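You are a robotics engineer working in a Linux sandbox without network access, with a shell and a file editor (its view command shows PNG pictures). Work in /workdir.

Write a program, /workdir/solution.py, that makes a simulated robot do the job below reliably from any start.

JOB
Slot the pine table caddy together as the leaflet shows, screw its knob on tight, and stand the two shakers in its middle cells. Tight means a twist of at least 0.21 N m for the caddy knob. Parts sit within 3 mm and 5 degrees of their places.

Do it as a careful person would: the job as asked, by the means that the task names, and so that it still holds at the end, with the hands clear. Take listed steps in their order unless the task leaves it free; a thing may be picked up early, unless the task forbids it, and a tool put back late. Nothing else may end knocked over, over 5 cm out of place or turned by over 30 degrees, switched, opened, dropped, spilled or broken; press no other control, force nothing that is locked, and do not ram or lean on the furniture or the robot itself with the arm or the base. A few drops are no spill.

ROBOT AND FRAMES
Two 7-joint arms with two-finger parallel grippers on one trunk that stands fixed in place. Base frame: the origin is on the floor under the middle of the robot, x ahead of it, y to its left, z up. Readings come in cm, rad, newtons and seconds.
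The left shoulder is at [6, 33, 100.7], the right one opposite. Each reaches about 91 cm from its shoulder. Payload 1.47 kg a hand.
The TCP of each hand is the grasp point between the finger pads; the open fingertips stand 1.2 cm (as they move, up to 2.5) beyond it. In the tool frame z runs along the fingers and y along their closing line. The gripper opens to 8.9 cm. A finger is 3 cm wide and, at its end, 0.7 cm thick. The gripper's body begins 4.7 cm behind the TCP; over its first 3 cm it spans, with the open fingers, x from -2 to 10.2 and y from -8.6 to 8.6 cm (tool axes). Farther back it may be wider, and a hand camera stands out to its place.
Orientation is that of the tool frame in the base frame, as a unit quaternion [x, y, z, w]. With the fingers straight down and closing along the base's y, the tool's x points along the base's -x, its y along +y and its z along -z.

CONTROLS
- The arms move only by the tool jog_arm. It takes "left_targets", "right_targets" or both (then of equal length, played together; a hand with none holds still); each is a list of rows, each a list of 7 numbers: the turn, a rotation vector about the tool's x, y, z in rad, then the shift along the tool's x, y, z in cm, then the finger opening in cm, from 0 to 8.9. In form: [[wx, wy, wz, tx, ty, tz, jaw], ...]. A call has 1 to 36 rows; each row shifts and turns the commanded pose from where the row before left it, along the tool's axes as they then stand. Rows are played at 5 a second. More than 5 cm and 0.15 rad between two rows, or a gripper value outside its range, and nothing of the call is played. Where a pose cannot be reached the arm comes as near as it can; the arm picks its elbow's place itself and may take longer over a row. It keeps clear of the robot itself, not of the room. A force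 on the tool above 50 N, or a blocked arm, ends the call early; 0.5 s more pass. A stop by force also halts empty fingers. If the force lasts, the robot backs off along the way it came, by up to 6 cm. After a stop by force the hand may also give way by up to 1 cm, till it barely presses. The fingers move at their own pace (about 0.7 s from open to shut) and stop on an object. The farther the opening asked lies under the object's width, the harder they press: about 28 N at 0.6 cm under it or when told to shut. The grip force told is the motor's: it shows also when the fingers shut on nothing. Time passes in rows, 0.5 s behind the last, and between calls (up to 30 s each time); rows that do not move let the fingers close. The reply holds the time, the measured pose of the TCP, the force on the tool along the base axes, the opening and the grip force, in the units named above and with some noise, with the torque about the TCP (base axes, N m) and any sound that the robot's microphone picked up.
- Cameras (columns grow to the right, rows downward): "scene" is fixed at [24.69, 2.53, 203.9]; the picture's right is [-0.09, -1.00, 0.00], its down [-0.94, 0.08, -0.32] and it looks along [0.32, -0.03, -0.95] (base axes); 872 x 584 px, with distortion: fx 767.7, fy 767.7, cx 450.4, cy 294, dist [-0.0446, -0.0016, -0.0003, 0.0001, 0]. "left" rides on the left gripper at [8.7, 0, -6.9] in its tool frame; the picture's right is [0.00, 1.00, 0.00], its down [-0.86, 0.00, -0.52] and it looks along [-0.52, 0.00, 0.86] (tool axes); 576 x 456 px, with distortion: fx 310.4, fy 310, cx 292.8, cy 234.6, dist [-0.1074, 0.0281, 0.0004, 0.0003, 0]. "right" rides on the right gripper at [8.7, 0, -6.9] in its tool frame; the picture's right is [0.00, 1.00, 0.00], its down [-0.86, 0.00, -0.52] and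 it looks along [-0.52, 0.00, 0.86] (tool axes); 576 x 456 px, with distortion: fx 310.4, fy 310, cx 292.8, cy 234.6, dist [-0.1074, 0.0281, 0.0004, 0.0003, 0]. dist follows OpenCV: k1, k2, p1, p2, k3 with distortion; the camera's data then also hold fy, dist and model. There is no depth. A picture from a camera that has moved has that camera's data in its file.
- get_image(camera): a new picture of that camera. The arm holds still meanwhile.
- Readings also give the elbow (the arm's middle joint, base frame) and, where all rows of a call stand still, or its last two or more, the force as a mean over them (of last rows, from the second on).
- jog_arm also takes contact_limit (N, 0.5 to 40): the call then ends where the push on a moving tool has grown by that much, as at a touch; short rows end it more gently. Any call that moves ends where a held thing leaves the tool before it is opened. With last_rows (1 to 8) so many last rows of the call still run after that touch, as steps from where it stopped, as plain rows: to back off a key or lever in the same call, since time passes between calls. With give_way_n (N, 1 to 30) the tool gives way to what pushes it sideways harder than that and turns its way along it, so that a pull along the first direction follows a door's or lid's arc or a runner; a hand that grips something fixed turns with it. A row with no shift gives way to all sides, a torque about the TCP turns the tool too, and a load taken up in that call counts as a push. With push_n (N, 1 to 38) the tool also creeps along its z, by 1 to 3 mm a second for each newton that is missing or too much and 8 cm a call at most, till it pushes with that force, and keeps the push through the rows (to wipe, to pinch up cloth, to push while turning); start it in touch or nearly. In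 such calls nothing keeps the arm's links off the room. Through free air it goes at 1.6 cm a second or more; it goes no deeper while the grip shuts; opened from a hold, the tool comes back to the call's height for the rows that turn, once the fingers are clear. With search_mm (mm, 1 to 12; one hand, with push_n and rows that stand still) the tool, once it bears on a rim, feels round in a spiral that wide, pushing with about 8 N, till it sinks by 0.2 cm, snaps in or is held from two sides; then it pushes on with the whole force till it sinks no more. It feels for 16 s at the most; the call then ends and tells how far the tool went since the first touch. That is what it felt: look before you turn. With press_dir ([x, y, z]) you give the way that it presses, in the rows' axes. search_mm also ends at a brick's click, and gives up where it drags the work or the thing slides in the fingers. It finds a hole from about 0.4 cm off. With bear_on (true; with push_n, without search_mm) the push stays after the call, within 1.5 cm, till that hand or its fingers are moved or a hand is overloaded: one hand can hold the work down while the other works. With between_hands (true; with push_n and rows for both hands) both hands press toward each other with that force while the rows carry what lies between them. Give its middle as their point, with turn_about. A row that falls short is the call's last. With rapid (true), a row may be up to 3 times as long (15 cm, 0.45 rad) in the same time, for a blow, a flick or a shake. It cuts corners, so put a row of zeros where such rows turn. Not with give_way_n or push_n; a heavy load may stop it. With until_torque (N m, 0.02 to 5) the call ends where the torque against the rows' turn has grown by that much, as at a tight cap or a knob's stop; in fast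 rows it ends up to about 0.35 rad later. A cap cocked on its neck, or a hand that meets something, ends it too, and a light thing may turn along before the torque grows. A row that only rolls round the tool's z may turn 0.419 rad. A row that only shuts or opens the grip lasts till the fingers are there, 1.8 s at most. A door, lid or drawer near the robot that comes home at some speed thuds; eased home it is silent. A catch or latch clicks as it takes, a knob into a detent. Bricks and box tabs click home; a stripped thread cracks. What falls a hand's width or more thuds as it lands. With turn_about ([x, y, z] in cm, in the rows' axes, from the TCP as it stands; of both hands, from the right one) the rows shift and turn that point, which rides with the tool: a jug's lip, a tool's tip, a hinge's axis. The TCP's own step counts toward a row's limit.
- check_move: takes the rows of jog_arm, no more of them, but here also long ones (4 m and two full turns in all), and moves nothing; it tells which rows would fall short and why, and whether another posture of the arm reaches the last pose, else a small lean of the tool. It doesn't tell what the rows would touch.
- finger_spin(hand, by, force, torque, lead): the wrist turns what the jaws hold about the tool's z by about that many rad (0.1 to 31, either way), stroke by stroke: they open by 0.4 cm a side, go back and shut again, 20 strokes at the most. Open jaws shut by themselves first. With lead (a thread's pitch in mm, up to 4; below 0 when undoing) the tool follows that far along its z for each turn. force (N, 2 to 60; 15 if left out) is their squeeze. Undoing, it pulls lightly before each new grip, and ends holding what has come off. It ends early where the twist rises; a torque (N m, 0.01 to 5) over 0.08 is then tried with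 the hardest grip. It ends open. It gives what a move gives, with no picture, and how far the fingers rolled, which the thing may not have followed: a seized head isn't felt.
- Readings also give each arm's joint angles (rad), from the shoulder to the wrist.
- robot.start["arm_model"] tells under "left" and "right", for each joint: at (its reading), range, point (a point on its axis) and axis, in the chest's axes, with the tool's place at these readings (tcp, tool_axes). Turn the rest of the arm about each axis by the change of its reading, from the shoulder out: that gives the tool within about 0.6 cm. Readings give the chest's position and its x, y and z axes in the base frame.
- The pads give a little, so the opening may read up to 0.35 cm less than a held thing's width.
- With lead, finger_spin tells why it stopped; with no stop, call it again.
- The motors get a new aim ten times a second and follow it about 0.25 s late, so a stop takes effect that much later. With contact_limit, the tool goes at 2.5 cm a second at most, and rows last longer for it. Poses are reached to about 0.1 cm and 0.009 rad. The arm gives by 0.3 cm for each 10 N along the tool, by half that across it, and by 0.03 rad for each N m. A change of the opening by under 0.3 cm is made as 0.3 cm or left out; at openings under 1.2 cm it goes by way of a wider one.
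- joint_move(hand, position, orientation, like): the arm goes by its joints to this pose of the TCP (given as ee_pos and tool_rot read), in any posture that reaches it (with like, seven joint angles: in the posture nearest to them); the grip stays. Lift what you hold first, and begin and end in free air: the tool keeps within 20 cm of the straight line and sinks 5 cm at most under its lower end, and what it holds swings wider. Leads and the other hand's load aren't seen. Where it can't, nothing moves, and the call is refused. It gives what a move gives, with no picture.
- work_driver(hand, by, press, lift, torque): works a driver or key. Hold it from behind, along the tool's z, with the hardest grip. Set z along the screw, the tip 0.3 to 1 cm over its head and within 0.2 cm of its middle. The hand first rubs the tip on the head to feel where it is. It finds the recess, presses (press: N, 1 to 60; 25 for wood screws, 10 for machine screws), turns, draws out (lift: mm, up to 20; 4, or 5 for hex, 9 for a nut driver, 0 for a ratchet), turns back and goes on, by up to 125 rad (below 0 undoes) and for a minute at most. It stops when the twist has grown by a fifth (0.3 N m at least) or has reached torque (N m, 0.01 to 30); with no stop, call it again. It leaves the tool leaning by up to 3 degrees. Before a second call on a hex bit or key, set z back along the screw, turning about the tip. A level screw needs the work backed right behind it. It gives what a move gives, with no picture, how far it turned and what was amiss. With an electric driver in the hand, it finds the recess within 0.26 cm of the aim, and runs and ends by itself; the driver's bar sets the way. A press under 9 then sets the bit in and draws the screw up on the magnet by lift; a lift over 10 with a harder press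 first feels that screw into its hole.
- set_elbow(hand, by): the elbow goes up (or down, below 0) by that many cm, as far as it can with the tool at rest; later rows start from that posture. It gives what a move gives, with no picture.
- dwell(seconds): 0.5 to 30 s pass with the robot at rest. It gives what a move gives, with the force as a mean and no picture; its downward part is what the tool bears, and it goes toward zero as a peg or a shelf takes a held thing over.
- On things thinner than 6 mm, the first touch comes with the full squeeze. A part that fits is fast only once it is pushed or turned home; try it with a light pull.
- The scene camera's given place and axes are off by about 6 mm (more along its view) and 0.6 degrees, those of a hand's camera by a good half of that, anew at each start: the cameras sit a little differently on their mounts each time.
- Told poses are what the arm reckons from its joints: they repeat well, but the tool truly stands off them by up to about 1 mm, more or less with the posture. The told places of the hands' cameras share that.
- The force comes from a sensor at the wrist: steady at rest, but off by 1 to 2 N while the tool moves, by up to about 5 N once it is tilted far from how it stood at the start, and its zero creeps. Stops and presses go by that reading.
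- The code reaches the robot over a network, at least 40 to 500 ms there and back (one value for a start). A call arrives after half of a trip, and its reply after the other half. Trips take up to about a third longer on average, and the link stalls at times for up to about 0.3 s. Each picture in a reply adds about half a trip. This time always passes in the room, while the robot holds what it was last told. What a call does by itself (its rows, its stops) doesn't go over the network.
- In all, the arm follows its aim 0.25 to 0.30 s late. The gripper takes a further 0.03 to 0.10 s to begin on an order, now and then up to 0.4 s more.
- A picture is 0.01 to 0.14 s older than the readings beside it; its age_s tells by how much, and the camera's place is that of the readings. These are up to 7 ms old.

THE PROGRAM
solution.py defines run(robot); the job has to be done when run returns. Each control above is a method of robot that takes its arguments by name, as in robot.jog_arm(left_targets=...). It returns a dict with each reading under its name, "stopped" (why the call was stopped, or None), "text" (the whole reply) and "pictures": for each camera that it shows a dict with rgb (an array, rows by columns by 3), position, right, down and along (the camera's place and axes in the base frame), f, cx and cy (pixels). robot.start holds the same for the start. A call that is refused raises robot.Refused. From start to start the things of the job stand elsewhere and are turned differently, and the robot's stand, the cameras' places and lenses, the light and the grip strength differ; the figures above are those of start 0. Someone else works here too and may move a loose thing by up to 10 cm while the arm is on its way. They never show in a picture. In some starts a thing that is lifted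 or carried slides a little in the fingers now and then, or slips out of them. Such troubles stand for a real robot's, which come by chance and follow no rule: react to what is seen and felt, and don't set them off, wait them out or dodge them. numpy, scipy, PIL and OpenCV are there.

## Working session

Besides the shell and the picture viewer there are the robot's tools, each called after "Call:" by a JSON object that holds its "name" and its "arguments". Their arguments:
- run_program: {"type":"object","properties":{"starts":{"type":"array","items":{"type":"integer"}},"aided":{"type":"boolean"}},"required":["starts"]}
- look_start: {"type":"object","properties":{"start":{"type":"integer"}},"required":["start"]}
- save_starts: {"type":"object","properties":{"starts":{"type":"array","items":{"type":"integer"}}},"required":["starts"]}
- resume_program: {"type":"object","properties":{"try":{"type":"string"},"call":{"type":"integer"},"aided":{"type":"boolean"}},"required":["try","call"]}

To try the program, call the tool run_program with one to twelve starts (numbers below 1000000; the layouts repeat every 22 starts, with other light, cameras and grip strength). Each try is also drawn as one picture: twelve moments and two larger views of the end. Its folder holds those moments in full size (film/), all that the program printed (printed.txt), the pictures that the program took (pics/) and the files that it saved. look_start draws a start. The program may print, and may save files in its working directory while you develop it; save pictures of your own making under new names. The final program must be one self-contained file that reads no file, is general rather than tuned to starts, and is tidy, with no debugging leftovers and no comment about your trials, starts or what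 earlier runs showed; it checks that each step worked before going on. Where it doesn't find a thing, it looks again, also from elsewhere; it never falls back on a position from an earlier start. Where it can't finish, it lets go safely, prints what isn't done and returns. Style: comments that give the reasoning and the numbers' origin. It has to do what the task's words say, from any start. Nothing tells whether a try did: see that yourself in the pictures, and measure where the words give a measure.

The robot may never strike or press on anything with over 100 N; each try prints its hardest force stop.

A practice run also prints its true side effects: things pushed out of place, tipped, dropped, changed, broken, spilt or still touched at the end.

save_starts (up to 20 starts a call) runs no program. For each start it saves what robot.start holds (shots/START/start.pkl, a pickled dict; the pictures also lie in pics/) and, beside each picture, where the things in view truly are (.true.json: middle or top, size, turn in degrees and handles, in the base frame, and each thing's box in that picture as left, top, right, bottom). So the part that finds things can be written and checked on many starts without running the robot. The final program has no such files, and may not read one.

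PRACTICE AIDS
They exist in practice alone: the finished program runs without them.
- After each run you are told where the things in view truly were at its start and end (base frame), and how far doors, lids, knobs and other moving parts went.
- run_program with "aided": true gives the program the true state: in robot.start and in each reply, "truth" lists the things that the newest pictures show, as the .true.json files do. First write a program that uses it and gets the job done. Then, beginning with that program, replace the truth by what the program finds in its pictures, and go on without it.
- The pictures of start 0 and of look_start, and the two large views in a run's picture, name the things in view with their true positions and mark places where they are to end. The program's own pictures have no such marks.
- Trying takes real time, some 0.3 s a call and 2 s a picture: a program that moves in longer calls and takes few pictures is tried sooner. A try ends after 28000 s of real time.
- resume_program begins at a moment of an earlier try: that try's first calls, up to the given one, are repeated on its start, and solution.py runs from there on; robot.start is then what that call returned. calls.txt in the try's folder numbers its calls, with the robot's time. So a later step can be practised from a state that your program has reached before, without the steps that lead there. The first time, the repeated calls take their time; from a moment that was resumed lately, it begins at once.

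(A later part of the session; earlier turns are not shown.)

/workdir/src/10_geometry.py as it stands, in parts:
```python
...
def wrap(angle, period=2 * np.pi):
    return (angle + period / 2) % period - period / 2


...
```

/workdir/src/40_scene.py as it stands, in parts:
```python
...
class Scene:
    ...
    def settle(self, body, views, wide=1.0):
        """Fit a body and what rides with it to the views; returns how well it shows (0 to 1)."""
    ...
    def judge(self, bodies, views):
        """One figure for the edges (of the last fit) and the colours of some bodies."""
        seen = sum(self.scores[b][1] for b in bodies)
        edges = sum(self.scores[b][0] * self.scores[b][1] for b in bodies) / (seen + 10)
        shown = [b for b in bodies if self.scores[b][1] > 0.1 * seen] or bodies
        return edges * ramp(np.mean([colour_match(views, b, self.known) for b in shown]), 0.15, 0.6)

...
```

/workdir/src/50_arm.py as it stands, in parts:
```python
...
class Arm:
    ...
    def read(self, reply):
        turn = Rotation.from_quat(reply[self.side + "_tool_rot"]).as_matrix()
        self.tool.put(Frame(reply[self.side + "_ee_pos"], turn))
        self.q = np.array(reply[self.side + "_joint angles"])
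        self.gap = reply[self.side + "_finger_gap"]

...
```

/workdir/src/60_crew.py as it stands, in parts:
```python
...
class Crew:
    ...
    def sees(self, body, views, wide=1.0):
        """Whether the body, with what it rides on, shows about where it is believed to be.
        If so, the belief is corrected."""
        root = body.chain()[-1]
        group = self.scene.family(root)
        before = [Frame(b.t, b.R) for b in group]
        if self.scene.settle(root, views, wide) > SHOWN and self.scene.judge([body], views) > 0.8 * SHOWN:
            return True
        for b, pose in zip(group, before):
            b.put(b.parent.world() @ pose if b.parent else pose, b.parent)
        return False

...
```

```bash
cd /workdir; cat src/80_job.py
```

```text
# ---------------------------------------------------------------- the job

ON_POST = 0.9       # how far the knob slides onto the post before the thread begins
PITCH = 0.1         # of that thread
TIGHT = 0.3         # N m: well over the 0.21 asked for, and under the 0.44 at which the pads slip
CELL_AT = 3.55      # a middle cell's centre, half way between middle rail and side rail
CADDY = [block(-12, 12, -8.5, 8.5, 0, 8.6)]


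class Job(Handling):

    def __init__(self, robot):
        super().__init__(robot)
        self.site = None        # the room that the caddy will take up
        self.origin = None      # where the held thing was taken from

    # -- making room

    def choose_site(self):
        """Where on the cutting board the caddy is built: across the robot, between the racks,
        and near enough for the far rail, the last cross board and the far cell."""
        scene, (left, right) = self.scene, self.arms
        loose = [scene.mat, scene.floor, scene.knob, *scene.shakers]
        options = []
        for x, y in itertools.product(np.arange(-7.4, 4), np.arange(-12, 12.1, 0.5)):
            site = Body("site", CADDY, scene.mat.out((x, y, 0)), scene.mat.R @ spin(np.pi / 2))
            if scene.clearance(site.carry(site.balls), loose) < 1.5:
                continue
            rail = Frame(site.out((0, -RAIL_AT, 8)), site.R @ tool_axes(np.pi, 30 * DEG))
            cross = Frame(site.out((10.2, 0, 13)), site.R @ tool_axes(-np.pi / 2, 35 * DEG))
            cell = Frame(site.out((0, -CELL_AT, 19.5)), tool_axes(0))
            spare = min(left.spare(rail), right.spare(cross), max(a.spare(cell) for a in self.arms))
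            crowd = sum(self.in_the_way(b, site) for b in loose[2:])
            options.append((min(spare, 1.5) + 0.1 * spare - 0.5 * crowd, site))
        if not options:
            raise Trouble("there is no room to build the caddy")
        self.site = max(options, key=lambda option: option[0])[1]

    @staticmethod
    def in_the_way(body, site):
        """Whether a loose thing is too near the caddy for the hands to work on either."""
        balls = body.world().carry(body.balls)
        return (site.distance(balls[:, :3]) - balls[:, 3]).min() < 2.8

    def spots(self, body, arms):
        """Free places on the cutting board or beside it, from where one of the arms can go on."""
        scene, options = self.scene, []
        ignore = [scene.mat, body]
        for x, y in itertools.product(np.arange(-13.5, 12, 1.5), np.arange(-49.5, 50, 1.5)):
            if 33.5 < abs(y) < 40:      # not on the cutting board's rim
                continue
            point = scene.mat.out((x, y, 0))
            point[2] = scene.support(point)
            # The knob is laid pointing away, so it can't roll toward the table's edge.
            pose = lying(body, 0).moved(point) if body is scene.knob else Frame(point)
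            if body is scene.knob and x < -11.5:
                continue
            body_balls = pose.carry(body.balls)
            room = min(scene.clearance(body_balls, ignore),
                       (self.site.distance(body_balls[:, :3]) - body_balls[:, 3]).min() - 2)
            spare = max(arm.spare(Frame(point + 13 * EZ, tool_axes(0))) for arm in arms)
            if room > 1.2:
                cost = 0.6 * (4 - min(room, 4)) + 0.8 * (1.5 - min(spare, 1.5))
                options.append((cost + 0.01 * norm(point - self.site.t), pose))
        goals = []
        for cost, pose in sorted(options, key=lambda option: option[0]):
            if all(norm(pose.t - goal.pose.t) > 2.9 for goal in goals) and len(goals) < 120:
                goals += [Goal(p, 1, cost) for p in ([pose] if body is scene.knob else turns(pose, 18))]
        return goals

    def put_aside(self, body, arms=None):
        if not self.set_down(body, lambda: self.spots(body, arms or self.arms)):
            raise Trouble(f"there is no way to put the {body.name} aside")

    def cell_arms(self):
        """The arm that reaches straight down into the far cell best, as a list."""
        cell = Frame(self.site.out((0, -CELL_AT, 19.5)), tool_axes(0))
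        return [max(self.arms, key=lambda arm: arm.spare(cell))]

    def place_floor(self):
        scene = self.scene
        self.choose_site()
        for _ in range(6):
            crowd = [b for b in (*scene.shakers, scene.knob) if self.in_the_way(b, self.site)]
            shift, _ = scene.floor.apart(self.site)
            askew = abs(wrap(heading(scene.floor.R[:, 0]) - heading(self.site.R[:, 0]), np.pi))
            if crowd:
                self.put_aside(crowd[0], None if crowd[0] is scene.knob else self.cell_arms())
            elif shift < 0.8 and askew < 4 * DEG:
                # The floor is the same turned by half; its axes are taken as those of the site.
                if scene.floor.R[:, 0] @ self.site.R[:, 0] < 0:
                    scene.floor.put(scene.floor @ Frame(R=spin(np.pi)))
                self.site.put(scene.floor.world(), scene.floor)
                return
            elif not self.set_down(scene.floor, lambda: [Goal(p, 1, 0) for p in turns(self.site, 2)]):
                raise Trouble("the caddy floor is out of reach")
        raise Trouble("the caddy floor doesn't stay in its place")

    # -- the leaflet's steps; seats are in the floor's axes (x to the left, y toward the robot)

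    def place_board(self, board, place, yaw, entry):
        seat = Frame(place, spin(yaw), self.scene.floor)
        if not self.fit_in(board, [Goal(p, entry, 0) for p in turns(seat, 2)]):
            raise Trouble(f"the {board.name} is out of reach")

    def place_side_rail(self, k):
        """The far one first; its tabs go 1 cm into the floor."""
        place = (0, (-RAIL_AT, RAIL_AT)[k], FLOOR_THICK - TAB)
        self.place_board(self.scene.side_rails[1 - k], place, 0, TAB)

    def place_cross_board(self, k):
        """It meets the side rails 4.6 cm above the floor."""
        place = (-CROSS_AT[k], 0, FLOOR_THICK)
        self.place_board(self.scene.cross_boards[k], place, np.pi / 2, 4.6)

    def place_middle_rail(self):
        self.place_board(self.scene.middle_rail, (0, 0, FLOOR_THICK), 0, POST_TOP - FLOOR_THICK)

    def bring(self, body, goals, arms, **options):
        """Fit a loose thing in; if no arm can do that in one go, by way of a place between."""
        for _ in range(3):
            if self.fit_in(body, goals, **options):
                return
            self.put_aside(body, arms)
        raise Trouble(f"the {body.name} is out of reach")

    def place_knob(self):
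        seat = Frame(EZ * (POST_TOP - ON_POST), parent=self.scene.floor)
        self.bring(self.scene.knob, [Goal(p, ON_POST, 0) for p in turns(seat, 24)], self.arms)

    def place_shaker(self, k):
        """The far cell first, for the shaker that is nearer to the arm that can reach it."""
        scene, arms = self.scene, self.cell_arms() if k == 0 else self.arms
        free = [b for b in scene.shakers if not b.home]
        body = min(free, key=lambda b: (b.parent is None, not stands(b), norm(b.middle() - arms[0].shoulder)))
        seat = Frame((0, (-CELL_AT, CELL_AT)[k], FLOOR_THICK), parent=scene.floor)
        if not stands(body) and body.parent is None:
            self.put_aside(body, arms)
        # In the cell's middle the glass would graze the knob's bulb on its way down.
        self.bring(body, [Goal(p, 7.2, 0) for p in turns(seat, 36)], arms, aside=0.45)

    # -- screwing the knob on

    def holds(self):
        """Grips that keep the caddy from turning: the ends of the outer cross boards that stick
        out toward the robot, or an end of the middle rail."""
        floor = self.scene.floor.world()
        for s, tilt in itertools.product((-1, 1), (55, 70)):
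            for place, yaw, width, cost in (((10.2 * s, 10.0, 6.8), -90, 0.8, 0),
                                            ((9.6 * s, 0, 9.3), 90 + 90 * s, 1.4, 1.5)):
                pose = floor @ Frame(place, tool_axes(yaw * DEG, tilt * DEG))
                yield Grip(pose, pose.t, width, width + 2.0, cost)

    def plan_screwing(self):
        """The turning arm, the other arm's grip, and the first and last yaw of a stroke."""
        scene, options = self.scene, []
        top = scene.knob.world().out(6.1 * EZ)
        arm = max(self.arms, key=lambda a: a.spare(Frame(top, tool_axes(0))))
        yaws = arm.azimuth(top) + np.arange(130, -131, -13) * DEG
        hands = [arm.balls(Frame(top, tool_axes(yaw)), 4.5) for yaw in yaws]
        for grip in self.holds():
            cost = (grip.cost + arm.other.strain(grip.pose, 4) + self.crowding(
                arm.other, grip.pose, (grip.width, grip.opening), scene.family(scene.floor)))
            holder = arm.other.balls(grip.pose, grip.width)
            free = [between(hand, holder) > APART for hand in hands]
            runs = [list(run) for ok, run in itertools.groupby(range(len(yaws)), free.__getitem__) if ok]
            run = max(runs, key=len, default=[])
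            if len(run) > 8 and arm.other.posture(grip.pose) is not None:
                options.append((cost - 0.1 * len(run), grip, yaws[run[0]], yaws[run[-1]]))
        cost, *choice = min(options, key=lambda option: option[0], default=[np.inf])
        if cost == np.inf:
            raise Trouble("there is no way to hold the caddy while its knob is turned")
        return arm, *choice

    def hold_caddy(self, arm, grip):
        floor = self.scene.floor
        own = floor.world().inverse() @ grip.pose
        self.travel(arm, grip.pose.moved(6 * EZ), OPEN)
        if not self.sees(floor, [arm.look()]):
            raise Trouble("the caddy isn't where it was")
        pose = floor.world() @ own
        arm.jaw = grip.opening
        arm.go(pose.moved(5 * EZ))
        if arm.feel(pose, 6, 0.5, 0.2) > 0.3:
            raise Trouble("the holding hand met the caddy too soon")
        arm.set_jaw(0)
        if abs(arm.gap - grip.width) > 0.3:
            raise Trouble("the holding hand didn't get hold of the caddy")

    def stroke(self, arm, start, angle, step, **options):
        """Grip the knob, turn it by an angle, let go and turn back; returns (turned, stopped)."""
        arm.set_jaw(0)
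        if not 2.6 < arm.gap < 3.4:
            raise Trouble("the knob isn't between the fingers")
        count, before = int(np.ceil(abs(angle) / step)), arm.twist(arm.tool)
        row = vec(0, 0, 1, 0, 0, PITCH / (2 * np.pi)) * angle / count
        stopped = arm.play([row] * count, **options)
        turned = before - arm.twist(arm.tool)
        arm.set_jaw(4.5)
        back = arm.twist(arm.tool) - arm.twist(start)
        count = int(np.ceil(abs(back) / 0.38)) or 1
        arm.play([vec(0, 0, back / count, 0, 0, 0)] * count + [np.zeros(6)])
        # The hand may have given way; put it over the post again, at the height it has come to.
        start = Frame(np.r_[start.t[:2], arm.tool.t[2]], start.R)
        if not arm.at(start, 0.08, DEG):
            arm.go(start)
        return turned, "torque" in stopped

    def tighten_knob(self):
        scene, knob = self.scene, self.scene.knob
        arm, grip, first, last = self.plan_screwing()
        self.withdraw(arm)
        self.hold_caddy(arm.other, grip)
        height = 6.1 + knob.t[2]
        self.travel(arm, arm.leaned(Frame(scene.floor.out(EZ * (height + 5)), tool_axes(first))), OPEN)
        if not self.sees(knob, [arm.look()]):
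            raise Trouble("the knob isn't on its post")
        start = Frame(scene.floor.out(EZ * height), tool_axes(first))
        arm.jaw = 5.0
        arm.go(arm.path(arm.tool.world(), start.moved(3 * EZ)))
        if arm.feel(start, 6, 0.5, 0.2) > 0.3:
            raise Trouble("the turning hand met the knob too soon")
        # The thread is six turns long. A push sets it in; quick strokes end as the twist rises.
        total, stopped = self.stroke(arm, start, first - last, 0.3, push_n=5)
        while not stopped and total < 10 * 2 * np.pi:
            turned, stopped = self.stroke(arm, start, first - last, 0.36, until_torque=0.2)
            total += max(turned, 0.5)
        # The reading at rest relaxes, so tight means: a fresh grip meets that twist again at once.
        tight = False
        for _ in range(6 if stopped else 0):
            turned, stopped = self.stroke(arm, start, 1.5, 0.1, until_torque=TIGHT)
            tight = stopped and turned < 0.4
            if tight:
                break
        self.let_go_of_all()
        seat = Frame(EZ * (FLOOR_THICK + scene.middle_rail.high[2]))
        knob.t = seat.t.copy()
        self.verify(arm, knob, seat)
        if not tight:
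            raise Trouble("the knob doesn't get tight")

    # -- the whole

    def let_go_of_all(self):
        """Open the hands that carry nothing, and lift them clear."""
        for arm in sorted(self.arms, key=lambda a: -a.tool.t[2]):
            if not arm.held and arm.jaw != OPEN:
                arm.jaw = max(arm.jaw, round(min(arm.gap + 1.5, OPEN), 1))
                arm.move(arm.path(arm.tool.world(), arm.tool.moved(5.5 * EZ)), pace=2)
                arm.set_jaw(OPEN)

    def steps(self):
        partial = functools.partial
        return [("find the parts", self.survey),
                ("lay the caddy floor ready", self.place_floor),
                *[(f"slot in side rail {k + 1}", partial(self.place_side_rail, k)) for k in range(2)],
                *[(f"slot in cross board {k + 1}", partial(self.place_cross_board, k)) for k in range(4)],
                ("slot in the middle rail", self.place_middle_rail),
                ("put the knob on the post", self.place_knob),
                ("screw the knob tight", self.tighten_knob),
                *[(f"stand shaker {k + 1} in its cell", partial(self.place_shaker, k)) for k in range(2)]]

    def attempt(self, name, step):
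        """Do a step; after trouble, get clear, take stock and try again."""
        trouble = None
        for _ in range(5):
            try:
                if trouble and step != self.survey:
                    self.let_go_of_all()
                    self.take_stock(trouble.body if isinstance(trouble, Dropped) else None)
                step()
                return True
            except Trouble as new:
                trouble = new
                print(f"{name}: {trouble}")
        return False

    def finish(self):
        """Put back what is still held, and take the hands away."""
        for arm in self.arms:
            with contextlib.suppress(Trouble):
                if arm.held:
                    pose = self.origin @ arm.in_hand().inverse()
                    self.travel(arm, arm.leaned(pose.moved(3.5 * EZ)))
                    arm.feel(pose.moved(-0.5 * EZ), 5, enough=0.8)
                    self.release(arm)
        with contextlib.suppress(Trouble):
            self.let_go_of_all()
            for arm in self.arms:
                self.withdraw(arm)


def run(robot):
    job = Job(robot)
    steps = job.steps()
    while steps and job.attempt(*steps[0]):
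        steps.pop(0)
    job.finish()
    print("Not done: " + "; ".join(name for name, _ in steps) if steps else "The caddy is done.")
```

```bash
cd /workdir; cat dev/mock.py; cat dev/vis.py dev/data.py dev/mont.py
```

```text
"""offline mock: python dev/mock.py START [slip=N] [move=name] [slide=N] [pics=1] [upto=k] [v=1]"""
import sys,glob,json,pickle,time,os
os.environ['OMP_NUM_THREADS']=os.environ['OPENBLAS_NUM_THREADS']='1'
for f in sorted(glob.glob('/workdir/src/[1-9]*.py')): exec(compile(open(f).read(),f,'exec'))
cv2.setNumThreads(1); np.set_printoptions(precision=2,suppress=True,linewidth=170)
OPT=dict(a.split('=') for a in sys.argv[2:] if '=' in a)
COL={'caddy floor':(205,133,66),'side rail':(200,140,75),'cross board':(215,183,128),'middle rail':(140,76,40),'cutting board':(150,186,158),'long rack':(200,200,200),'short rack':(200,200,200),'hand':(35,35,38)}
def convex(shape,name):
    if isinstance(shape,Prism): return [(n,o,shape.low,shape.high,COL[name]) for n,o in shape.solids]
    out=[]; c=np.array(circle(1,n=20))
    for h0,h1,r0,r1 in zip(shape.h,shape.h[1:],shape.r,shape.r[1:]):
        if h1-h0<.05: continue
        k=(r1-r0)/(h1-h0); n=np.c_[c,np.full(20,-k)]; o=np.full(20,r0-k*h0); s=norm(n,axis=1); r=max(r0,r1,.4*(name=='middle rail'))
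        if name=='middle rail': n,o,s,h1=np.c_[c,np.zeros(20)],np.full(20,.4),np.ones(20),h1+.005
        col={'knob':(200,150,35) if h1<2 else (130,70,42),'salt shaker':(235,235,235) if h1<8.1 else (150,150,152),'pepper shaker':(45,45,42) if h1<8.1 else (150,150,152),'middle rail':(40,25,15)}.get(name,(170,170,170))
        out.append((np.vstack([n/s[:,None],EZ,-EZ]),np.r_[o/s,h1,-h0],vec(-r,-r,h0),vec(r,r,h1),col))
    return out
def inside(b,p):
    p=b.world().into(p); return np.any([((p@n.T-o)<0).all(1) for s in b.shapes for n,o,*_ in convex(s,b.name)],0)
class Refused(Exception): pass
class Mock:
    Refused=Refused
    def __init__(s,n):
        s.start=pickle.load(open(f'/workdir/shots/{n%22}/start.pkl','rb')); s.rng=rng=np.random.default_rng(n); T={}
        for f in glob.glob(f'/workdir/shots/{n%22}/pics/*.true.json')+glob.glob(f'/workdir/shots/{n%22+22}/pics/*scene.true.json'):
            for t in json.load(open(f))['things']: T.setdefault(t['name'],t)
        W=s.W=Scene(); m=T['middle rail']; R=spin(wrap(m['yaw']*DEG,np.pi)); W.mat.put(Frame(np.r_[m['centre'][:2],74.7]-R@vec(0,32,0),R))
        W.long_rack.put(W.mat@Frame((0,26,0))); W.short_rack.put(W.mat@Frame((5.5,-25.2,0)))
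        t=T['caddy floor']; W.floor.put(Frame((*t['centre'][:2],74.7),spin(t['yaw']*DEG)))
        W.known=[W.mat,W.floor,W.long_rack,W.short_rack,*W.boards]
        for b,nm in ((W.knob,'caddy knob'),(W.shakers[0],'salt shaker'),(W.shakers[1],'pepper shaker')):
            t=T[nm]; c=np.array(t['centre'])
            if t['tilt']<5: b.put(Frame(c-EZ*4.8))
            else:
                y=t['yaw']*DEG
                if t['tilt']>95 and (W.support(c+spin(y)@EX*3)>W.support(c-spin(y)@EX*3)): y+=np.pi
                elif t['tilt']<95 and (n//22+n)%2: y+=np.pi
                b.put(Frame(c*[1,1,0],spin(y))@lying(b,74.7)); W.lay(b)
            W.known.append(b)
        s.A={h:Arm(s,h) for h in ('left','right')}; s.t=0; s.calls=0; s.lifts=0; s.turned=0; s.warned={}; s.npic=0; s.slip=None
        for a in s.A.values():
            a.cmd=a.tool.world(); a.fix=a.forward(a.q)[0].inverse()@a.tool; a.err=Frame(rng.normal(0,.3,3),rot(rng.normal(0,.005,3))); a.bias=rng.normal(0,.05,3); a.true=Frame(a.tool.t,a.tool.R); a.body=None
        p=s.start['pictures']['left']; s.K={k:p[k] for k in ('f','fy','cx','cy','dist')}
        u,v=np.meshgrid(np.arange(576.),np.arange(456.)); K=np.array([[p['f'],0,p['cx']],[0,p['fy'],p['cy']],[0,0,1]])
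        xy=cv2.undistortPoints(np.stack([u,v],-1).reshape(-1,1,2),K,np.array(p['dist'])).reshape(456,576,2); s.rays=np.dstack([xy,u*0+1]).astype('f4')
        s.cam=Frame((8.67,0,-6.99),np.array([EY,(-.856,0,-.5169),(-.5169,0,.856)]).T); s.cache={}
    def warn(s,k,m):
        if s.calls>s.warned.get(k,-9)+1: print('   !! call',s.calls,k,m)
        s.warned[k]=s.calls
    def reply(s,stopped=None):
        s.calls+=1; s.t+=.8; d={'stopped':stopped,'time':s.t,'text':''}
        for h,a in s.A.items(): d.update({h+'_ee_pos':a.tool.t.tolist(),h+'_tool_rot':Rotation.from_matrix(a.tool.R).as_quat().tolist(),h+'_joint angles':a.q.tolist(),h+'_finger_gap':a.gap,h+'_wrist_force':[0,0,0],h+'_torque':[0,0,0]})
        return d
    def ik(s,a,pose,it=6):
        q=a.q.copy()
        for i in range(it):
            now,J=a.forward(q); now=now@a.fix; e=np.r_[pose.t-now.t,30*rotvec(pose.R@now.R.T)]; J[3:]*=30
            if norm(e)<.01: break
            P=J.T@np.linalg.inv(J@J.T+.5*np.eye(6)); d=P@e+(np.eye(7)-P@J)@(-.03*q*vec(0,0,1,0,1,0,0))*(i==0)
            q=np.clip(q+d*min(1,.3/max(abs(d).max(),1e-9)),*a.limits); q[3]=max(q[3],.45)
        s.setq(a,q)
    def setq(s,a,q): a.q=q; a.tool.put(a.forward(q)[0]@a.fix); a.true.put(a.tool.moved(a.bias))
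    def seats(s,b):
        F=FLOOR_THICK; P={'side rail':[((0,y,F-1),0) for y in (-6.8,6.8)],'cross board':[((x,0,F),np.pi/2) for x in CROSS_AT],'middle rail':[((0,0,F),0)],'knob':[((0,0,9.2-min(s.turned,37.7)/62.8),0)],'caddy floor':[]}.get(b.name,[((0,y,F),0) for y in (-3.55,3.55)])
        for t,y in P:
            seat=s.W.floor.world()@Frame(t,spin(y)); w=b.world(); e=(w.t-seat.t); L=0 if is_turned(b) else b.high[0]
            if w.R[:,0]@seat.R[:,0]<0: seat=seat@Frame(R=spin(np.pi))
            lat=max(abs(seat.into(w.out((x,0,0)))-(x,0,0))[:2].max() for x in (-L,L))
            if lat<(.8 if 'shaker' in b.name else .17) and lean(b)<6*DEG: return seat,lat,e[2]
    def contact(s,a):
        W=s.W; fam=W.family(a.body) if a.body else []
        hb=a.true.carry(hand_balls(round(a.gap,1)))
        for b in W.besides(fam+[getattr(a,'fixed',None)]):
            d=(b.distance(hb[:,:3])-hb[:,3]).min()
            if d<-.1: return f'{a.side} hand in {b.name} {d:.2f}'
        if (hb[:,2]-hb[:,3]).min()<73.5: return 'hand in table'
        if a.body:
            st=s.seats(a.body)
            if st: return 'seated' if st[2]<0 else None
            lb=a.body.world().carry(a.body.balls)
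            if is_turned(a.body) and stands(a.body): lb=a.body.world().carry(np.vstack([a.body.balls[2:],np.c_[circle(1,n=8),np.zeros((8,2))]]))
            for b in W.besides(fam):
                d=(b.distance(lb[:,:3])-lb[:,3]).min()
                if d<(-.25 if 'rack' in b.name else -.03): return f'{a.body.name} in {b.name} {d:.2f}'
            if (lb[:,2]-lb[:,3]).min()<73.47: return 'load in table'
    def fall(s,b,slip=False):
        W=s.W; st=s.seats(b); w=b.world()
        if st and st[2]<(1.5 if not slip else .5):
            if not(b is W.knob and s.turned): print('   seated',b.name,'lateral %.2f high %.2f lean %.1f'%(st[1],st[2],lean(b)/DEG))
            b.put(Frame(np.r_[w.t[:2],st[0].t[2]]) if 'shaker' in b.name else st[0],W.floor); return
        if is_turned(b) and (slip or not stands(b)):
            b.put(Frame(np.r_[b.middle()[:2],0],spin(heading(w.R[:,2]) if not slip else s.rng.uniform(0,7)))@lying(b,74.7))
            while slip and W.clearance(b.carry(b.balls),[b,W.mat])<.3: b.t[:2]+=s.rng.normal(0,1.5,2); b.t[0]=np.clip(b.t[0],57,80)
            W.lay(b); return
        if slip and b is not W.floor:
            c=b.middle()
            for k in range(3000):
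                R=spin(heading(w.R[:,0])+s.rng.normal(0,.1+k/300))@rot(EX*np.pi/2*s.rng.choice([-1,1])); p=np.r_[c[:2]+s.rng.normal(0,1+k/60,2),74.7+b.high[1]]; b.put(Frame(p-R@b.pivot,R))
                if W.clearance(b.carry(b.balls),[b,W.mat])>.5 and W.support(p)>74 and W.clearance(np.r_[p,1][None],[b,W.mat])>1: break
            print('   fell to',b.middle()); return
        z=W.support(w.t); print('   set down',b.name,w.t,'drop %.2f lean %.1f'%(w.t[2]-z,lean(b)/DEG)); b.put(Frame(np.r_[w.t[:2],z],swing(w.R[:,2],EZ)@w.R))
    def fingers(s,a,jaw):
        if a.body or getattr(a,'fixed',None):
            if jaw>a.gap:
                b,a.body,a.fixed,a.gap=a.body,None,None,jaw; o=s.A['left' if a.side=='right' else 'right']
                if b and getattr(o,'fixed',None) is b: o.body,o.fixed=b,None; b.put(b.world(),o.true)
                elif b: s.fall(b)
            return
        if jaw<a.gap:
            ys=np.arange(-a.gap/2,a.gap/2,.02); tip=fingertip(max(jaw,2) if jaw else 2)
            for b in s.W.known[1:]:
                if norm(b.middle()-a.true.t)>16: continue
                P=np.array([(x,y,tip-z) for x in (-1.3,0,1.3) for z in (.1,.6,1.2,2) for y in ys]) if not 'rack' in b.name else np.zeros((1,3))+99
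                for dx in ((0,) if b is not s.W.floor else (0,.3,-.3,.6,-.6)):
                    y=P[inside(b,a.true.out(P+(dx,0,0))),1]
                    if len(y): break
                if len(y) and np.ptp(y)>jaw:
                    if np.ptp(y)>6.5 and jaw==0:
                        tip=fingertip(np.ptp(y)); 
                    a.gap=np.ptp(y); mid=(y.max()+y.min())/2
                    if abs(mid)>.25: print('   grasp off centre',b.name,round(mid,2))
                    if b.parent is s.W.floor and (not is_turned(b) or b is s.W.knob) or any(o.body is b for o in s.A.values()): a.fixed=b; return
                    b.put(b.world(),a.true); b.t[1]-=mid; a.body=b; s.lifts+=1; a.z0=a.true.t[2]; a.way=0
                    if str(s.lifts) in OPT.get('slip','').split(','): s.slip=float(OPT.get('after',12))
                    if str(s.lifts) in OPT.get('slide','').split(','): a.slide=True
                    return
        a.gap=jaw
    def jog_arm(s,left_targets=None,right_targets=None,contact_limit=None,until_torque=None,push_n=None):
        a=s.A['left' if left_targets else 'right']; o=s.A['right' if left_targets else 'left']; rows=left_targets or right_targets; stop=None
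        if not 1<=len(rows)<=36: raise Refused('rows')
        for r in rows:
            roll=abs(r[0])+abs(r[1])<1e-9
            if norm(r[:3])>(.419 if roll else .15) or norm(r[3:6])>5 or not 0<=r[6]<=8.9: raise Refused(f'row {np.array(r)}')
        for r in rows:
            r=np.array(r); s.fingers(a,r[6]); s.t+=.2; n=int(norm(r[3:6])/(.05 if contact_limit else 1.5))+1; c0=a.cmd; c1=c0@Frame(r[3:6],rot(r[:3]))
            if getattr(a,'fixed',None) is s.W.knob and r[2]:
                s.turned+=r[2]; s.W.knob.t[2]=9.2-min(s.turned,37.7)/62.8; s.torque=max(0,s.turned-37.7)*.24
                if until_torque and s.torque>until_torque: s.turned+=r[2]*.5; stop='the torque grew by the amount asked'
            for k in range(1,n+1 if np.any(r[:6]) else 0):
                a.cmd=c0.toward(c1,k/n); s.ik(a,a.cmd); c=s.contact(a)
                if a.body: a.way+=norm(r[3:6])/n
                if a.body and getattr(a,'slide',0) and a.way>10:
                    a.slide=False; a.body.put(a.true@Frame((.3,0,.3),rot(EY*7*DEG))@a.true.inverse()@a.body.world(),a.true); print('   SLIDE',a.body.name)
                if a.body and s.slip and a.way>s.slip:
                    b,a.body,a.gap,s.slip=a.body,None,0,None; print('   SLIP',b.name); s.fall(b,True); stop='the held thing left the tool'; break
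                if c and contact_limit: stop='the force on the tool changed by as much as was asked'; OPT.get('v') and print('   touch',c); break
                if c and not(c=='seated' or a.body and a.way<1): s.warn('HIT',c)
                d=between(a.balls(),o.balls())
                if d<.5: s.warn('ARMS',d)
                for b in s.W.known:
                    if b.name==OPT.get('move','').replace('_',' ') and norm(b.middle()-a.true.t)<15:
                        OPT['move']=''; t=b.t.copy()
                        for _ in range(99):
                            b.t=t+spin(s.rng.uniform(0,7))@EX*s.rng.uniform(4,10)
                            if s.W.clearance(b.carry(b.balls),s.W.family(b)+[s.W.mat])>.5 and s.W.support(b.middle())==s.W.support(b.middle()-b.t+t): break
                        print('   MOVED',b.name,b.t-t)
            if stop: a.cmd=a.tool.world(); break
        if not a.at(a.cmd): s.warn('SHORT',(a.side,a.tool.apart(a.cmd),a.q)); a.cmd=a.tool.world(); stop='fell short'
        return s.reply(stop)
    def joint_move(s,hand,position,orientation,like=None):
        a=s.A[hand]; a.cmd=Frame(position,Rotation.from_quat(orientation).as_matrix())
        if like is None: raise Refused('no like')
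        s.setq(a,np.array(like)); s.ik(a,a.cmd,20); s.t+=3; OPT.get('v') and print('   joint_move',hand); return s.reply()
    def dwell(s,seconds): s.t+=seconds; return s.reply()
    def get_image(s,camera):
        a=s.A[camera]; C=a.true@s.cam@a.err; told=a.tool@s.cam
        pic=dict(s.K,position=told.t,right=told.R[:,0],down=told.R[:,1],along=told.R[:,2],rgb=np.zeros((456,576,3))); V=View.__new__(View); V.focal=vec(s.K['f'],s.K['fy']); V.centre=vec(s.K['cx'],s.K['cy']); V.dist=s.K['dist']; V.camera=lambda:C
        img=np.zeros((456,576,3),'f4')+(170,131,82); Z=np.full((456,576),1e9,'f4'); light=unit(vec(-.35,.5,1))
        for b in s.W.known+[Body('hand',hand_shapes(round(x.gap,1)),x.true.t,x.true.R) for x in s.A.values()]:
            w=b.world(); eye=w.into(C.t); M=(w.R.T@C.R).astype('f4')
            for sh in b.shapes:
                if id(sh) not in s.cache: s.cache[id(sh),b.name]=s.cache.get((id(sh),b.name)) or convex(sh,b.name)
                for n,o,lo,hi,col in s.cache[id(sh),b.name]:
                    P=w.out(np.array(list(itertools.product(*[np.linspace(x,y,4) for x,y in zip(lo,hi)])))); P=P[C.into(P)[:,2]>.3]
                    if not len(P): continue
                    uv=V.project(P); (u0,v0),(u1,v1)=np.clip(uv.min(0)-4,0,(576,456)).astype(int),np.clip(uv.max(0)+5,0,(576,456)).astype(int)
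                    if u1<=u0 or v1<=v0: continue
                    ray=s.rays[v0:v1,u0:u1]; room=o-n@eye; enter=np.zeros(ray.shape[:2],'f4'); leave=enter+1e8; k=np.zeros(enter.shape,'u1')
                    for j,(nn,rm) in enumerate(zip((n@M).astype('f4'),room.astype('f4'))):
                        rate=ray@nn+1e-9; t=rm/rate; up=(rate<0)&(t>enter); enter[up]=t[up]; k[up]=j; np.minimum(leave,t,out=leave,where=rate>0)
                    hit=(enter<leave)&(enter>0)&(enter<Z[v0:v1,u0:u1]); c=(.6+.4*(n@w.R.T@light))[k[hit]][:,None]*col
                    if b is s.W.floor and sh is b.shapes[0]:
                        p=np.abs(eye+(ray[hit]@M.T)*enter[hit][:,None]); c[(abs(p[:,0]-6.8)<1.525)&(abs(p[:,1]-6.8)<.475)]=(45,28,15)
                    Z[v0:v1,u0:u1][hit]=enter[hit]; img[v0:v1,u0:u1][hit]=c
        pic['rgb']=np.clip(cv2.GaussianBlur(img,(0,0),.7)+s.rng.standard_normal(img.shape,'f4')*2,0,255).astype('u1'); s.npic+=1
        if OPT.get('pics'): os.makedirs('/tmp/mp',exist_ok=True); cv2.imwrite('/tmp/mp/%03d_%s.png'%(s.calls,camera),pic['rgb'][...,::-1])
        d=s.reply(); s.t-=.4; d['pictures']={camera:pic}; return d
def main():
    n=int(sys.argv[1]); M=Mock(n); t0=time.time(); job=Job(M)
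    if OPT.get('v'):
        tr=job.travel
        def travel(arm,goal,jaw=None): print('   travel',M.calls,arm.side,goal.t,'twist %.0f tilt %.0f'%(arm.twist(goal)/DEG,angle_between(goal.R[:,2],-EZ)/DEG),arm.held and arm.held.name); tr(arm,goal,jaw)
        job.travel=travel
    for k,(name,step) in enumerate(job.steps()[:int(OPT.get('upto',99))]):
        ok=job.attempt(name,step); print(n,name,'OK' if ok else 'FAILED','t %.0f calls %d pics %d cpu %.0f'%(M.t,M.calls,M.npic,time.time()-t0),job.site.world().t if k==1 and ok else '',flush=True)
        if not ok: break
    job.finish(); print(n,'END torque %.2f'%getattr(M,'torque',0),'in caddy',len(M.W.family(M.W.floor))-1,[M.W.floor.into(b.world().t) for b in M.W.shakers])
if __name__=='__main__': main()
import glob,sys,time
sys.path.insert(0,'/workdir/dev')
for f in sorted(glob.glob('/workdir/src/[1-9]*.py')): exec(compile(open(f).read(),f,'exec'))
from data import *
np.set_printoptions(precision=3,suppress=True,linewidth=160)
def mkview(v,mount):
    b=Body('hand',hand_shapes(round(v['gap'],1)),v['p'],v['R']); V=View(v,mount,[b]); V.d=v; return V
def overlay(V,bodies,others=(),sc=2,crop=None):
    im=cv2.resize(V.rgb.astype('u1'),None,fx=sc,fy=sc,interpolation=cv2.INTER_CUBIC)
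    e=Edges(V,bodies,others,4); a=e.agreement()
    for (u,v),x in zip(e.uv,a):
        cv2.circle(im,(int(((u+.5)*sc-.5)*16),int(((v+.5)*sc-.5)*16)),14,(0,0,255) if x>.4 else (255,0,255),-1,cv2.LINE_AA,4)
    if crop is not None:
        c=(V.project(np.array(crop[0],float))*sc).astype(int); w=crop[1]; c=np.clip(c,0,im.shape[1::-1]); im=np.pad(im,((w,w),(w,w),(0,0)))[c[1]:c[1]+2*w,c[0]:c[0]+2*w]
    return im
SH={'caddy floor':FLOOR,'side rail':SIDE_RAIL,'cross board':CROSS_BOARD,'middle rail':MIDDLE_RAIL,'green cutting board':MAT,'salt shaker':SHAKER,'pepper shaker':SHAKER}
def truth_bodies(ts):
    B=[];seen=set()
    for t in ts:
        k=(t['name'],tuple(np.round(t['centre'],0)))
        if t['name'] not in SH or k in seen or t['tilt']>5 or any(b.name==t['name'] and np.linalg.norm(b.t[:2]-t['centre'][:2])<1 for b in B): continue
        seen.add(k); g=t['name'].startswith('green')
        B.append(Body(t['name'],SH[t['name']],[*t['centre'][:2],t['foot_top_z'][1 if g else 0]],spin((t['yaw']+90*g)*DEG)))
    return B
import pickle,cv2,glob,numpy as np
def log(run):
    L=pickle.load(open(f'/workdir/runs/{run}/log.pkl','rb'))
    for v in L: v['rgb']=cv2.imdecode(v['rgb'],1)
    return L
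def mont(ims,cols,f='/tmp/a.png',sc=1):
    ims=[cv2.resize(np.ascontiguousarray(i),None,fx=sc,fy=sc,interpolation=cv2.INTER_AREA if sc<1 else cv2.INTER_CUBIC) for i in ims]
    while len(ims)%cols: ims.append(ims[0]*0)
    cv2.imwrite(f,np.vstack([np.hstack(ims[i:i+cols]) for i in range(0,len(ims),cols)])[:,:,::-1])
import sys
from PIL import Image, ImageDraw
out,cols,sc=sys.argv[1],int(sys.argv[2]),float(sys.argv[3]); fs=sys.argv[4:]
ims=[Image.open(f).convert('RGB') for f in fs]
w,h=int(ims[0].width*sc),int(ims[0].height*sc)
M=Image.new('RGB',(w*cols,h*((len(fs)+cols-1)//cols)))
for i,(im,f) in enumerate(zip(ims,fs)):
    im=im.resize((w,h),Image.LANCZOS); ImageDraw.Draw(im).text((3,3),f.split('/')[-1] if 'runs' not in f else f.split('/')[1][:12]+' '+f.split('/')[-1],fill=(255,255,0)); M.paste(im,((i%cols)*w,(i//cols)*h))
M.save(out)
```

View /workdir/start0/pics/000_scene.png

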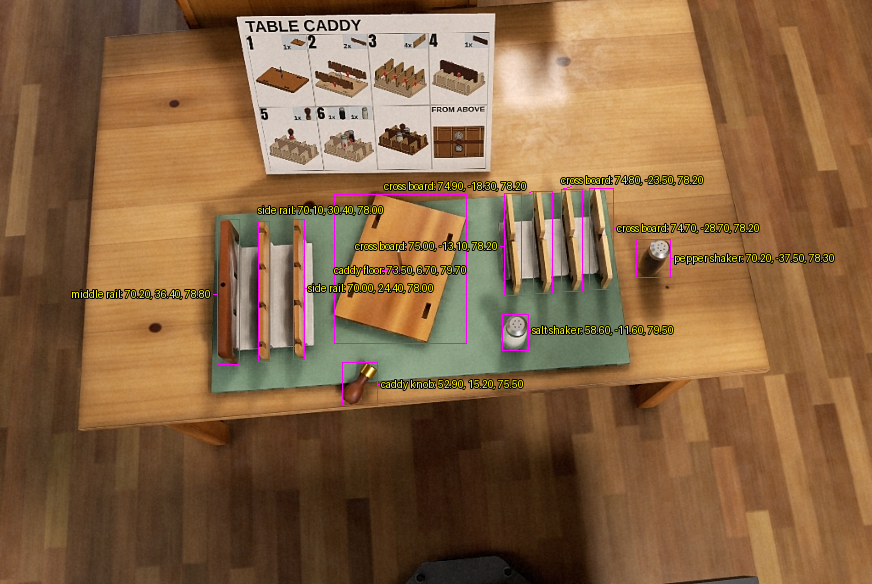

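```bash
cd /workdir; df -h . | tail -1; du -sh runs; ls runs | tail -30; ls runs/014*/ runs/014*/pics | head -40; head -c 700 runs/014*/calls.txt; cat runs/014*/pics/*left.json | head -c 900
```

```text
/dev/vda        252G  2.0G   80G   3% /
268M	runs
003_start12
004_start12
005_start0
005_start1
005_start11
005_start17
005_start18
005_start2
005_start21
005_start5
005_start9
006_start12
007_start12
008_start12
009_start12
010_start12
011_start12
012_start12
013_start12
014_start12
runs/014_start12/:
calls.txt
film
film.png
pics
printed.txt
solution.py

runs/014_start12/pics:
224_right.json
224_right.png
229_right.json
229_right.png
232_right.json
232_right.png
237_right.json
237_right.png
243_right.json
243_right.png
248_right.json
248_right.png
253_right.json
253_right.png
255_right.json
255_right.png
258_right.json
258_right.png
260_right.json
260_right.png
262_right.json
262_right.png
267_right.json
267_right.png
269_right.json
269_right.png
274_right.json
274_right.png
276_right.json
276_right.png
281_right.json
1 3.6 s joint_move
2 7.0 s joint_move
3 10.0 s jog_arm
4 10.2 s get_image
5 12.4 s jog_arm
6 14.4 s jog_arm
7 15.6 s jog_arm
8 17.4 s jog_arm
9 19.4 s jog_arm
10 20.7 s jog_arm
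11 22.3 s jog_arm
12 23.9 s jog_arm
13 27.1 s jog_arm
14 29.7 s jog_arm
15 31.1 s jog_arm
16 32.9 s jog_arm
17 35.0 s jog_arm
18 36.9 s jog_arm
19 38.3 s jog_arm
20 39.9 s jog_arm
21 41.9 s jog_arm
22 42.2 s get_image
23 46.2 s jog_arm
24 46.4 s get_image
25 49.6 s jog_arm
26 49.9 s get_image
27 56.6 s jog_arm
28 56.9 s get_image
29 60.2 s jog_arm
30 60.5 s get_image
31 63.6 s jog_arm
32 66.8 s jog_arm
33 68.2 s jog_arm
34 69.8 s jog_arm
35 73.5 s jog_arm
36 75.3 s jog_arm
37 75.6 s get_image
38 76.0 s get_image
39 78cat: 'runs/014*/pics/*left.json': No such file or directory
```

```bash
cd /workdir; python - <<'E'
import re
p='src/60_crew.py'; s=open(p).read()
s=s.replace('''        if self.scene.settle(root, views, wide) > SHOWN and self.scene.judge([body], views) > 0.8 * SHOWN:
            return True
''','''        if self.scene.settle(root, views, wide) > SHOWN and (
                body is root or self.scene.judge([body], views) > 0.8 * SHOWN):
            return True
''')
open(p,'w').write(s)
E
(timeout 550 python dev/mock.py 12 v=1 > /tmp/m12.txt 2>&1; tail -60 /tmp/m12.txt)
```

```text
   travel 97 left [ 45.    44.99 104.7 ] twist 0 tilt 20 None
   travel 98 right [74.48 -8.39 85.74] twist -20 tilt 30 None
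   travel 104 right [61.59 18.78 88.22] twist -43 tilt 30 cross board
   travel 106 left [51.33 28.81 89.2 ] twist -39 tilt 69 None
   touch seated
   seated cross board lateral 0.06 high -0.03 lean 0.5
12 slot in cross board 1 OK t 209 calls 117 pics 40 cpu 26 
   travel 117 right [ 71.97 -13.62  85.7 ] twist -16 tilt 20 None
   travel 124 right [59.07 11.87 88.18] twist -40 tilt 20 cross board
   touch seated
   seated cross board lateral 0.01 high -0.02 lean 0.1
12 slot in cross board 2 OK t 239 calls 136 pics 47 cpu 29 
   travel 136 right [ 71.97 -18.83  85.68] twist -12 tilt 20 None
   travel 143 right [59.06  5.07 88.19] twist -36 tilt 20 cross board
   touch seated
   seated cross board lateral 0.02 high -0.02 lean 0.1
12 slot in cross board 3 OK t 267 calls 154 pics 54 cpu 33 
   travel 154 right [ 74.47 -24.03  85.69] twist -8 tilt 20 None
   travel 161 right [61.55 -1.74 88.19] twist -29 tilt 20 cross board
   travel 163 left [51.77  8.76 89.17] twist -19 tilt 69 None
   touch seated
   seated cross board lateral 0.05 high -0.04 lean 0.3
12 slot in cross board 4 OK t 298 calls 174 pics 61 cpu 36 
   travel 174 right [ 45.   -45.01 104.7 ] twist 0 tilt 20 None
   travel 175 left [69.01 41.02 86.94] twist -7 tilt 20 None
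   travel 181 left [61.56  8.46 93.49] twist -66 tilt 20 middle rail
   travel 182 right [50.06 -0.12 93.27] twist 0 tilt 69 None
   touch seated
   seated middle rail lateral 0.01 high -0.00 lean 0.1
12 slot in the middle rail OK t 335 calls 193 pics 68 cpu 40 
   travel 193 left [ 45.    44.99 104.7 ] twist 0 tilt 20 None
   travel 194 right [ 55.27 -21.65  81.97] twist 104 tilt 0 None
   travel 201 right [60.46  7.93 92.79] twist -7 tilt 87 knob
   !! call 201 SHORT ('right', (np.float64(4.4533211912125354), np.float64(0.27056465089491816)), array([ 0.98,  0.46, -0.3 ,  2.07,  3.05,  0.87, -3.05]))
   joint_move right
   travel 205 left [45.86 15.48 96.13] twist 0 tilt 69 None
   touch seated
   seated knob lateral 0.01 high -0.03 lean 0.1
12 put the knob on the post OK t 385 calls 216 pics 75 cpu 44 
   travel 216 left [ 45.    44.99 104.7 ] twist 0 tilt 20 None
   travel 217 right [51.55 -1.69 87.46] twist -35 tilt 55 None
   travel 222 left [61.58  8.46 94.97] twist 130 tilt 0 None
12 screw the knob tight OK t 498 calls 276 pics 79 cpu 47 
   travel 276 right [ 45.   -45.01 104.7 ] twist 0 tilt 20 None
   travel 277 left [ 56.82 -11.87  89.8 ] twist -4 tilt 8 None
   travel 283 left [66.82  8.53 95.31] twist 17 tilt 8 salt shaker
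   travel 285 right [53.47  0.27 91.8 ] twist 0 tilt 69 None
   touch seated
   seated salt shaker lateral 0.06 high -0.00 lean 0.4
12 stand shaker 1 in its cell OK t 539 calls 298 pics 86 cpu 53 
   travel 298 left [ 45.    44.99 104.7 ] twist 0 tilt 20 None
   travel 299 right [ 65.46 -30.53  88.57] twist -2 tilt 8 None
   travel 305 right [56.02  8.53 95.33] twist -40 tilt 8 pepper shaker
   travel 306 left [45.03 14.63 91.83] twist 0 tilt 69 None
   touch seated
   seated pepper shaker lateral 0.01 high -0.04 lean 0.1
12 stand shaker 2 in its cell OK t 577 calls 319 pics 93 cpu 59 
   travel 319 left [ 45.    44.99 104.7 ] twist 0 tilt 20 None
   travel 320 right [ 45.   -45.01 104.7 ] twist 0 tilt 20 None
12 END torque 0.33 in caddy 10 [array([-0.  ,  3.49,  1.4 ]), array([-0.01, -3.54,  1.4 ])]
```

```bash
cd /workdir; cat > src/00_head.py <<'E'
"""Slots the pine table caddy together, screws its knob tight and stands the shakers in it.

The hand cameras find the parts by matching measured 3-D shapes to the edges and colours in
their pictures. For each part the program picks the arm and grip that suit both where it is and
where it goes, lines it up while the other hand's camera watches from the side, lowers it by
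feel, and measures in fresh pictures that it sits in its place. After a slip or a surprise it
looks over the table again and repeats the step. Lengths are in cm, angles in rad.
"""
E
cat > dev/wrap.py <<'E'


# ---- DEV LOGGING
import pickle as _pk, traceback as _tb, time as _time, builtins as _bi
class _Log:
    def __init__(s, robot):
        s.r=robot; s.start=robot.start; s.Refused=robot.Refused; s.L=[('start',{},s.pack(robot.start))]; s.f=open('trace.txt','w'); s.t=0
    def pack(s,d):
        d=dict(d); d['pictures']={k:dict(p,rgb=cv2.imencode('.png',np.asarray(p['rgb']))[1]) for k,p in (d.get('pictures') or {}).items()}; return d
    def note(s,*a): _bi.print(len(s.L)-1,'t%.0f'%s.t,*a,file=s.f,flush=True)
    def __getattr__(s,name):
        def call(**k):
            who='>'.join(f.name for f in _tb.extract_stack()[:-1] if f.name not in ('run','_run','attempt','call','play','<module>','<listcomp>') and 'solution' in f.filename)
            try: r=getattr(s.r,name)(**k)
            except s.Refused as e:
                s.L.append((name,k,str(e))); s.note(name,'REFUSED',e); raise
            s.L.append((name,k,s.pack(r if name=='get_image' else dict(r,pictures=None)))); s.t=r['time']
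            h=k.get('hand') or k.get('camera') or ('left' if 'left_targets' in k else 'right')
            f=lambda v:' '.join('%.2f'%x for x in v)
            s.note(name[:3],h[0],who,{a:b for a,b in k.items() if a in('contact_limit','until_torque','push_n')} or '','p',f(r[h+'_ee_pos']),'g',r[h+'_finger_gap'],'F',f(r[h+'_wrist_force']),'Tz',r[h+'_torque'][2],'q',f(r[h+'_joint angles']),'STOP '+r['stopped'][:50] if r['stopped'] else '',*[l for l in r['text'].split('\n') if 'sound' in l.lower() or 'heard' in l.lower()])
            return r
        return call
_run=run
def run(robot):
    global print
    R=_Log(robot)
    def print(*a): _bi.print(len(R.L)-1,*a); R.note('PRINT',*a)
    att=Job.attempt
    def attempt(self,name,step):
        ok=att(self,name,step); R.note('==',name,ok); return ok
    Job.attempt=attempt
    try: _run(R)
    except Exception: _bi.print(_tb.format_exc()[-1500:])
    finally:
        _pk.dump(R.L,open('log.pkl','wb')); _bi.print('time',R.t,'calls',len(R.L))
E
cat > dev/build.sh <<'E'
#!/bin/bash
cd /workdir; cat src/*.py > solution.py; [ "$1" = final ] || cat dev/wrap.py >> solution.py; python -m py_compile solution.py && wc -l solution.py
E
chmod +x dev/build.sh; dev/build.sh
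cat > dev/batch.sh <<'E'
#!/bin/bash
# dev/batch.sh TAG "starts" opts...   -> /tmp/mock/TAG_N.txt
t=$1; s=$2; shift 2; mkdir -p /tmp/mock; cd /workdir
echo $s | tr ' ' '\n' | xargs -P 2 -I{} sh -c "timeout 900 python dev/mock.py {} $* > /tmp/mock/${t}_{}.txt 2>&1"
for n in $s; do grep -v -E ' OK t|^   (seated|set down|travel|touch|joint_move)' /tmp/mock/${t}_$n.txt | cut -c1-200 | head -14; done
E
chmod +x dev/batch.sh; dev/batch.sh a "0 1 2 3 5 7 9 11"
```

```text
2185 solution.py
   !! call 22 SHORT ('right', (np.float64(0.36427703244963844), np.float64(0.012551731977238667)), array([ 0.38,  0.01, -0.  ,  2.42,  3.05,  0.14, -3.05]))
   !! call 33 SHORT ('right', (np.float64(7.2605825321663024), np.float64(0.1112497004082429)), array([ 1.14,  1.4 , -1.65,  0.75, -1.59, -1.64,  0.47]))
0 END torque 0.33 in caddy 10 [array([-0.01,  3.49,  1.4 ]), array([ 0.01, -3.51,  1.4 ])]
   !! call 11 SHORT ('left', (np.float64(0.01377633702854942), np.float64(0.7420444409064206)), array([ 1.07,  1.22, -1.8 ,  1.35, -1.57, -1.54,  3.05]))
   !! call 24 SHORT ('right', (np.float64(0.11912372718757719), np.float64(0.02423492195615821)), array([ 0.56,  0.1 , -0.24,  2.3 ,  3.05,  0.11, -3.05]))
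   !! call 30 SHORT ('right', (np.float64(0.0042413306809785415), np.float64(0.023762123847763158)), array([ 0.31, -0.1 ,  0.16,  2.69,  3.05,  0.3 , -3.05]))
   !! call 186 SHORT ('left', (np.float64(0.554070492315374), np.float64(0.02134147173516496)), array([ 2.81, -1.8 , -0.85,  1.  ,  0.79, -1.66, -2.75]))
1 END torque 0.33 in caddy 10 [array([ 0.01, -3.52,  1.4 ]), array([0.  , 3.53, 1.4 ])]
   !! call 291 SHORT ('right', (np.float64(1.0886342781123919), np.float64(0.04217510019750875)), array([ 0.46, -0.04, -0.73,  1.81,  3.05, -1.01, -3.05]))
2 END torque 0.33 in caddy 10 [array([0.  , 3.54, 1.4 ]), array([ 0.01, -3.51,  1.4 ])]
   !! call 27 SHORT ('right', (np.float64(0.022483182195441806), np.float64(0.03297068088120439)), array([-0.55, -0.07,  0.68,  2.61,  3.05,  0.27, -3.05]))
   !! call 181 SHORT ('left', (np.float64(0.5356149118635435), np.float64(0.020633637575338322)), array([ 2.82, -1.8 , -0.88,  1.03,  0.81, -1.66, -2.69]))
   !! call 211 SHORT ('right', (np.float64(19.014213362004025), np.float64(0.2973345684819402)), array([ 3.05, -1.34, -1.6 ,  1.36, -2.15,  2.21, -1.08]))
put the knob on the post: there is no place to watch the knob from
put the knob on the post: there is no place to watch the knob from
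put the knob on the post: there is no place to watch the knob from
put the knob on the post: there is no place to watch the knob from
put the knob on the post: there is no place to watch the knob from
3 put the knob on the post FAILED t 488 calls 243 pics 78 cpu 52 
3 END torque 0.00 in caddy 7 [array([-35.99,  -0.18,  -1.2 ]), array([39.6 , -5.69, -0.  ])]
   !! call 29 SHORT ('right', (np.float64(0.8449416534559426), np.float64(0.034509787636726415)), array([-1.17, -0.05,  0.84,  1.81, -3.05, -1.01,  3.05]))
   !! call 292 SHORT ('right', (np.float64(0.95430748193156), np.float64(0.03829457951723887)), array([ 0.57, -0.04, -0.83,  1.81,  3.05, -1.01, -3.05]))
5 END torque 0.33 in caddy 10 [array([-0.  , -3.54,  1.4 ]), array([-0.01,  3.52,  1.4 ])]
   !! call 273 SHORT ('right', (np.float64(1.284726185974114), np.float64(0.11838834362450247)), array([ 0.  ,  1.36,  1.63,  0.59,  1.62, -1.66, -2.8 ]))
7 END torque 0.33 in caddy 10 [array([ 0.01, -3.56,  1.4 ]), array([0.  , 3.52, 1.4 ])]
   !! call 215 SHORT ('left', (np.float64(2.950355645399685), np.float64(0.15874911645665357)), array([ 2.07, -1.48, -1.74,  2.45, -3.05,  1.1 ,  1.72]))
   !! call 290 SHORT ('right', (np.float64(1.3850871688713204), np.float64(0.056068029971974125)), array([ 0.27, -0.04, -0.55,  1.81,  3.05, -1.01, -3.05]))
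9 END torque 0.33 in caddy 10 [array([-0.01, -3.54,  1.4 ]), array([-0.01,  3.52,  1.4 ])]
   !! call 262 SHORT ('right', (np.float64(6.87485882731557), np.float64(0.25975754183940825)), array([-0.04,  1.38,  1.58,  0.45,  1.61, -1.66, -2.97]))
11 END torque 0.33 in caddy 10 [array([-0.  ,  3.56,  1.4 ]), array([-0.  , -3.52,  1.4 ])]
```

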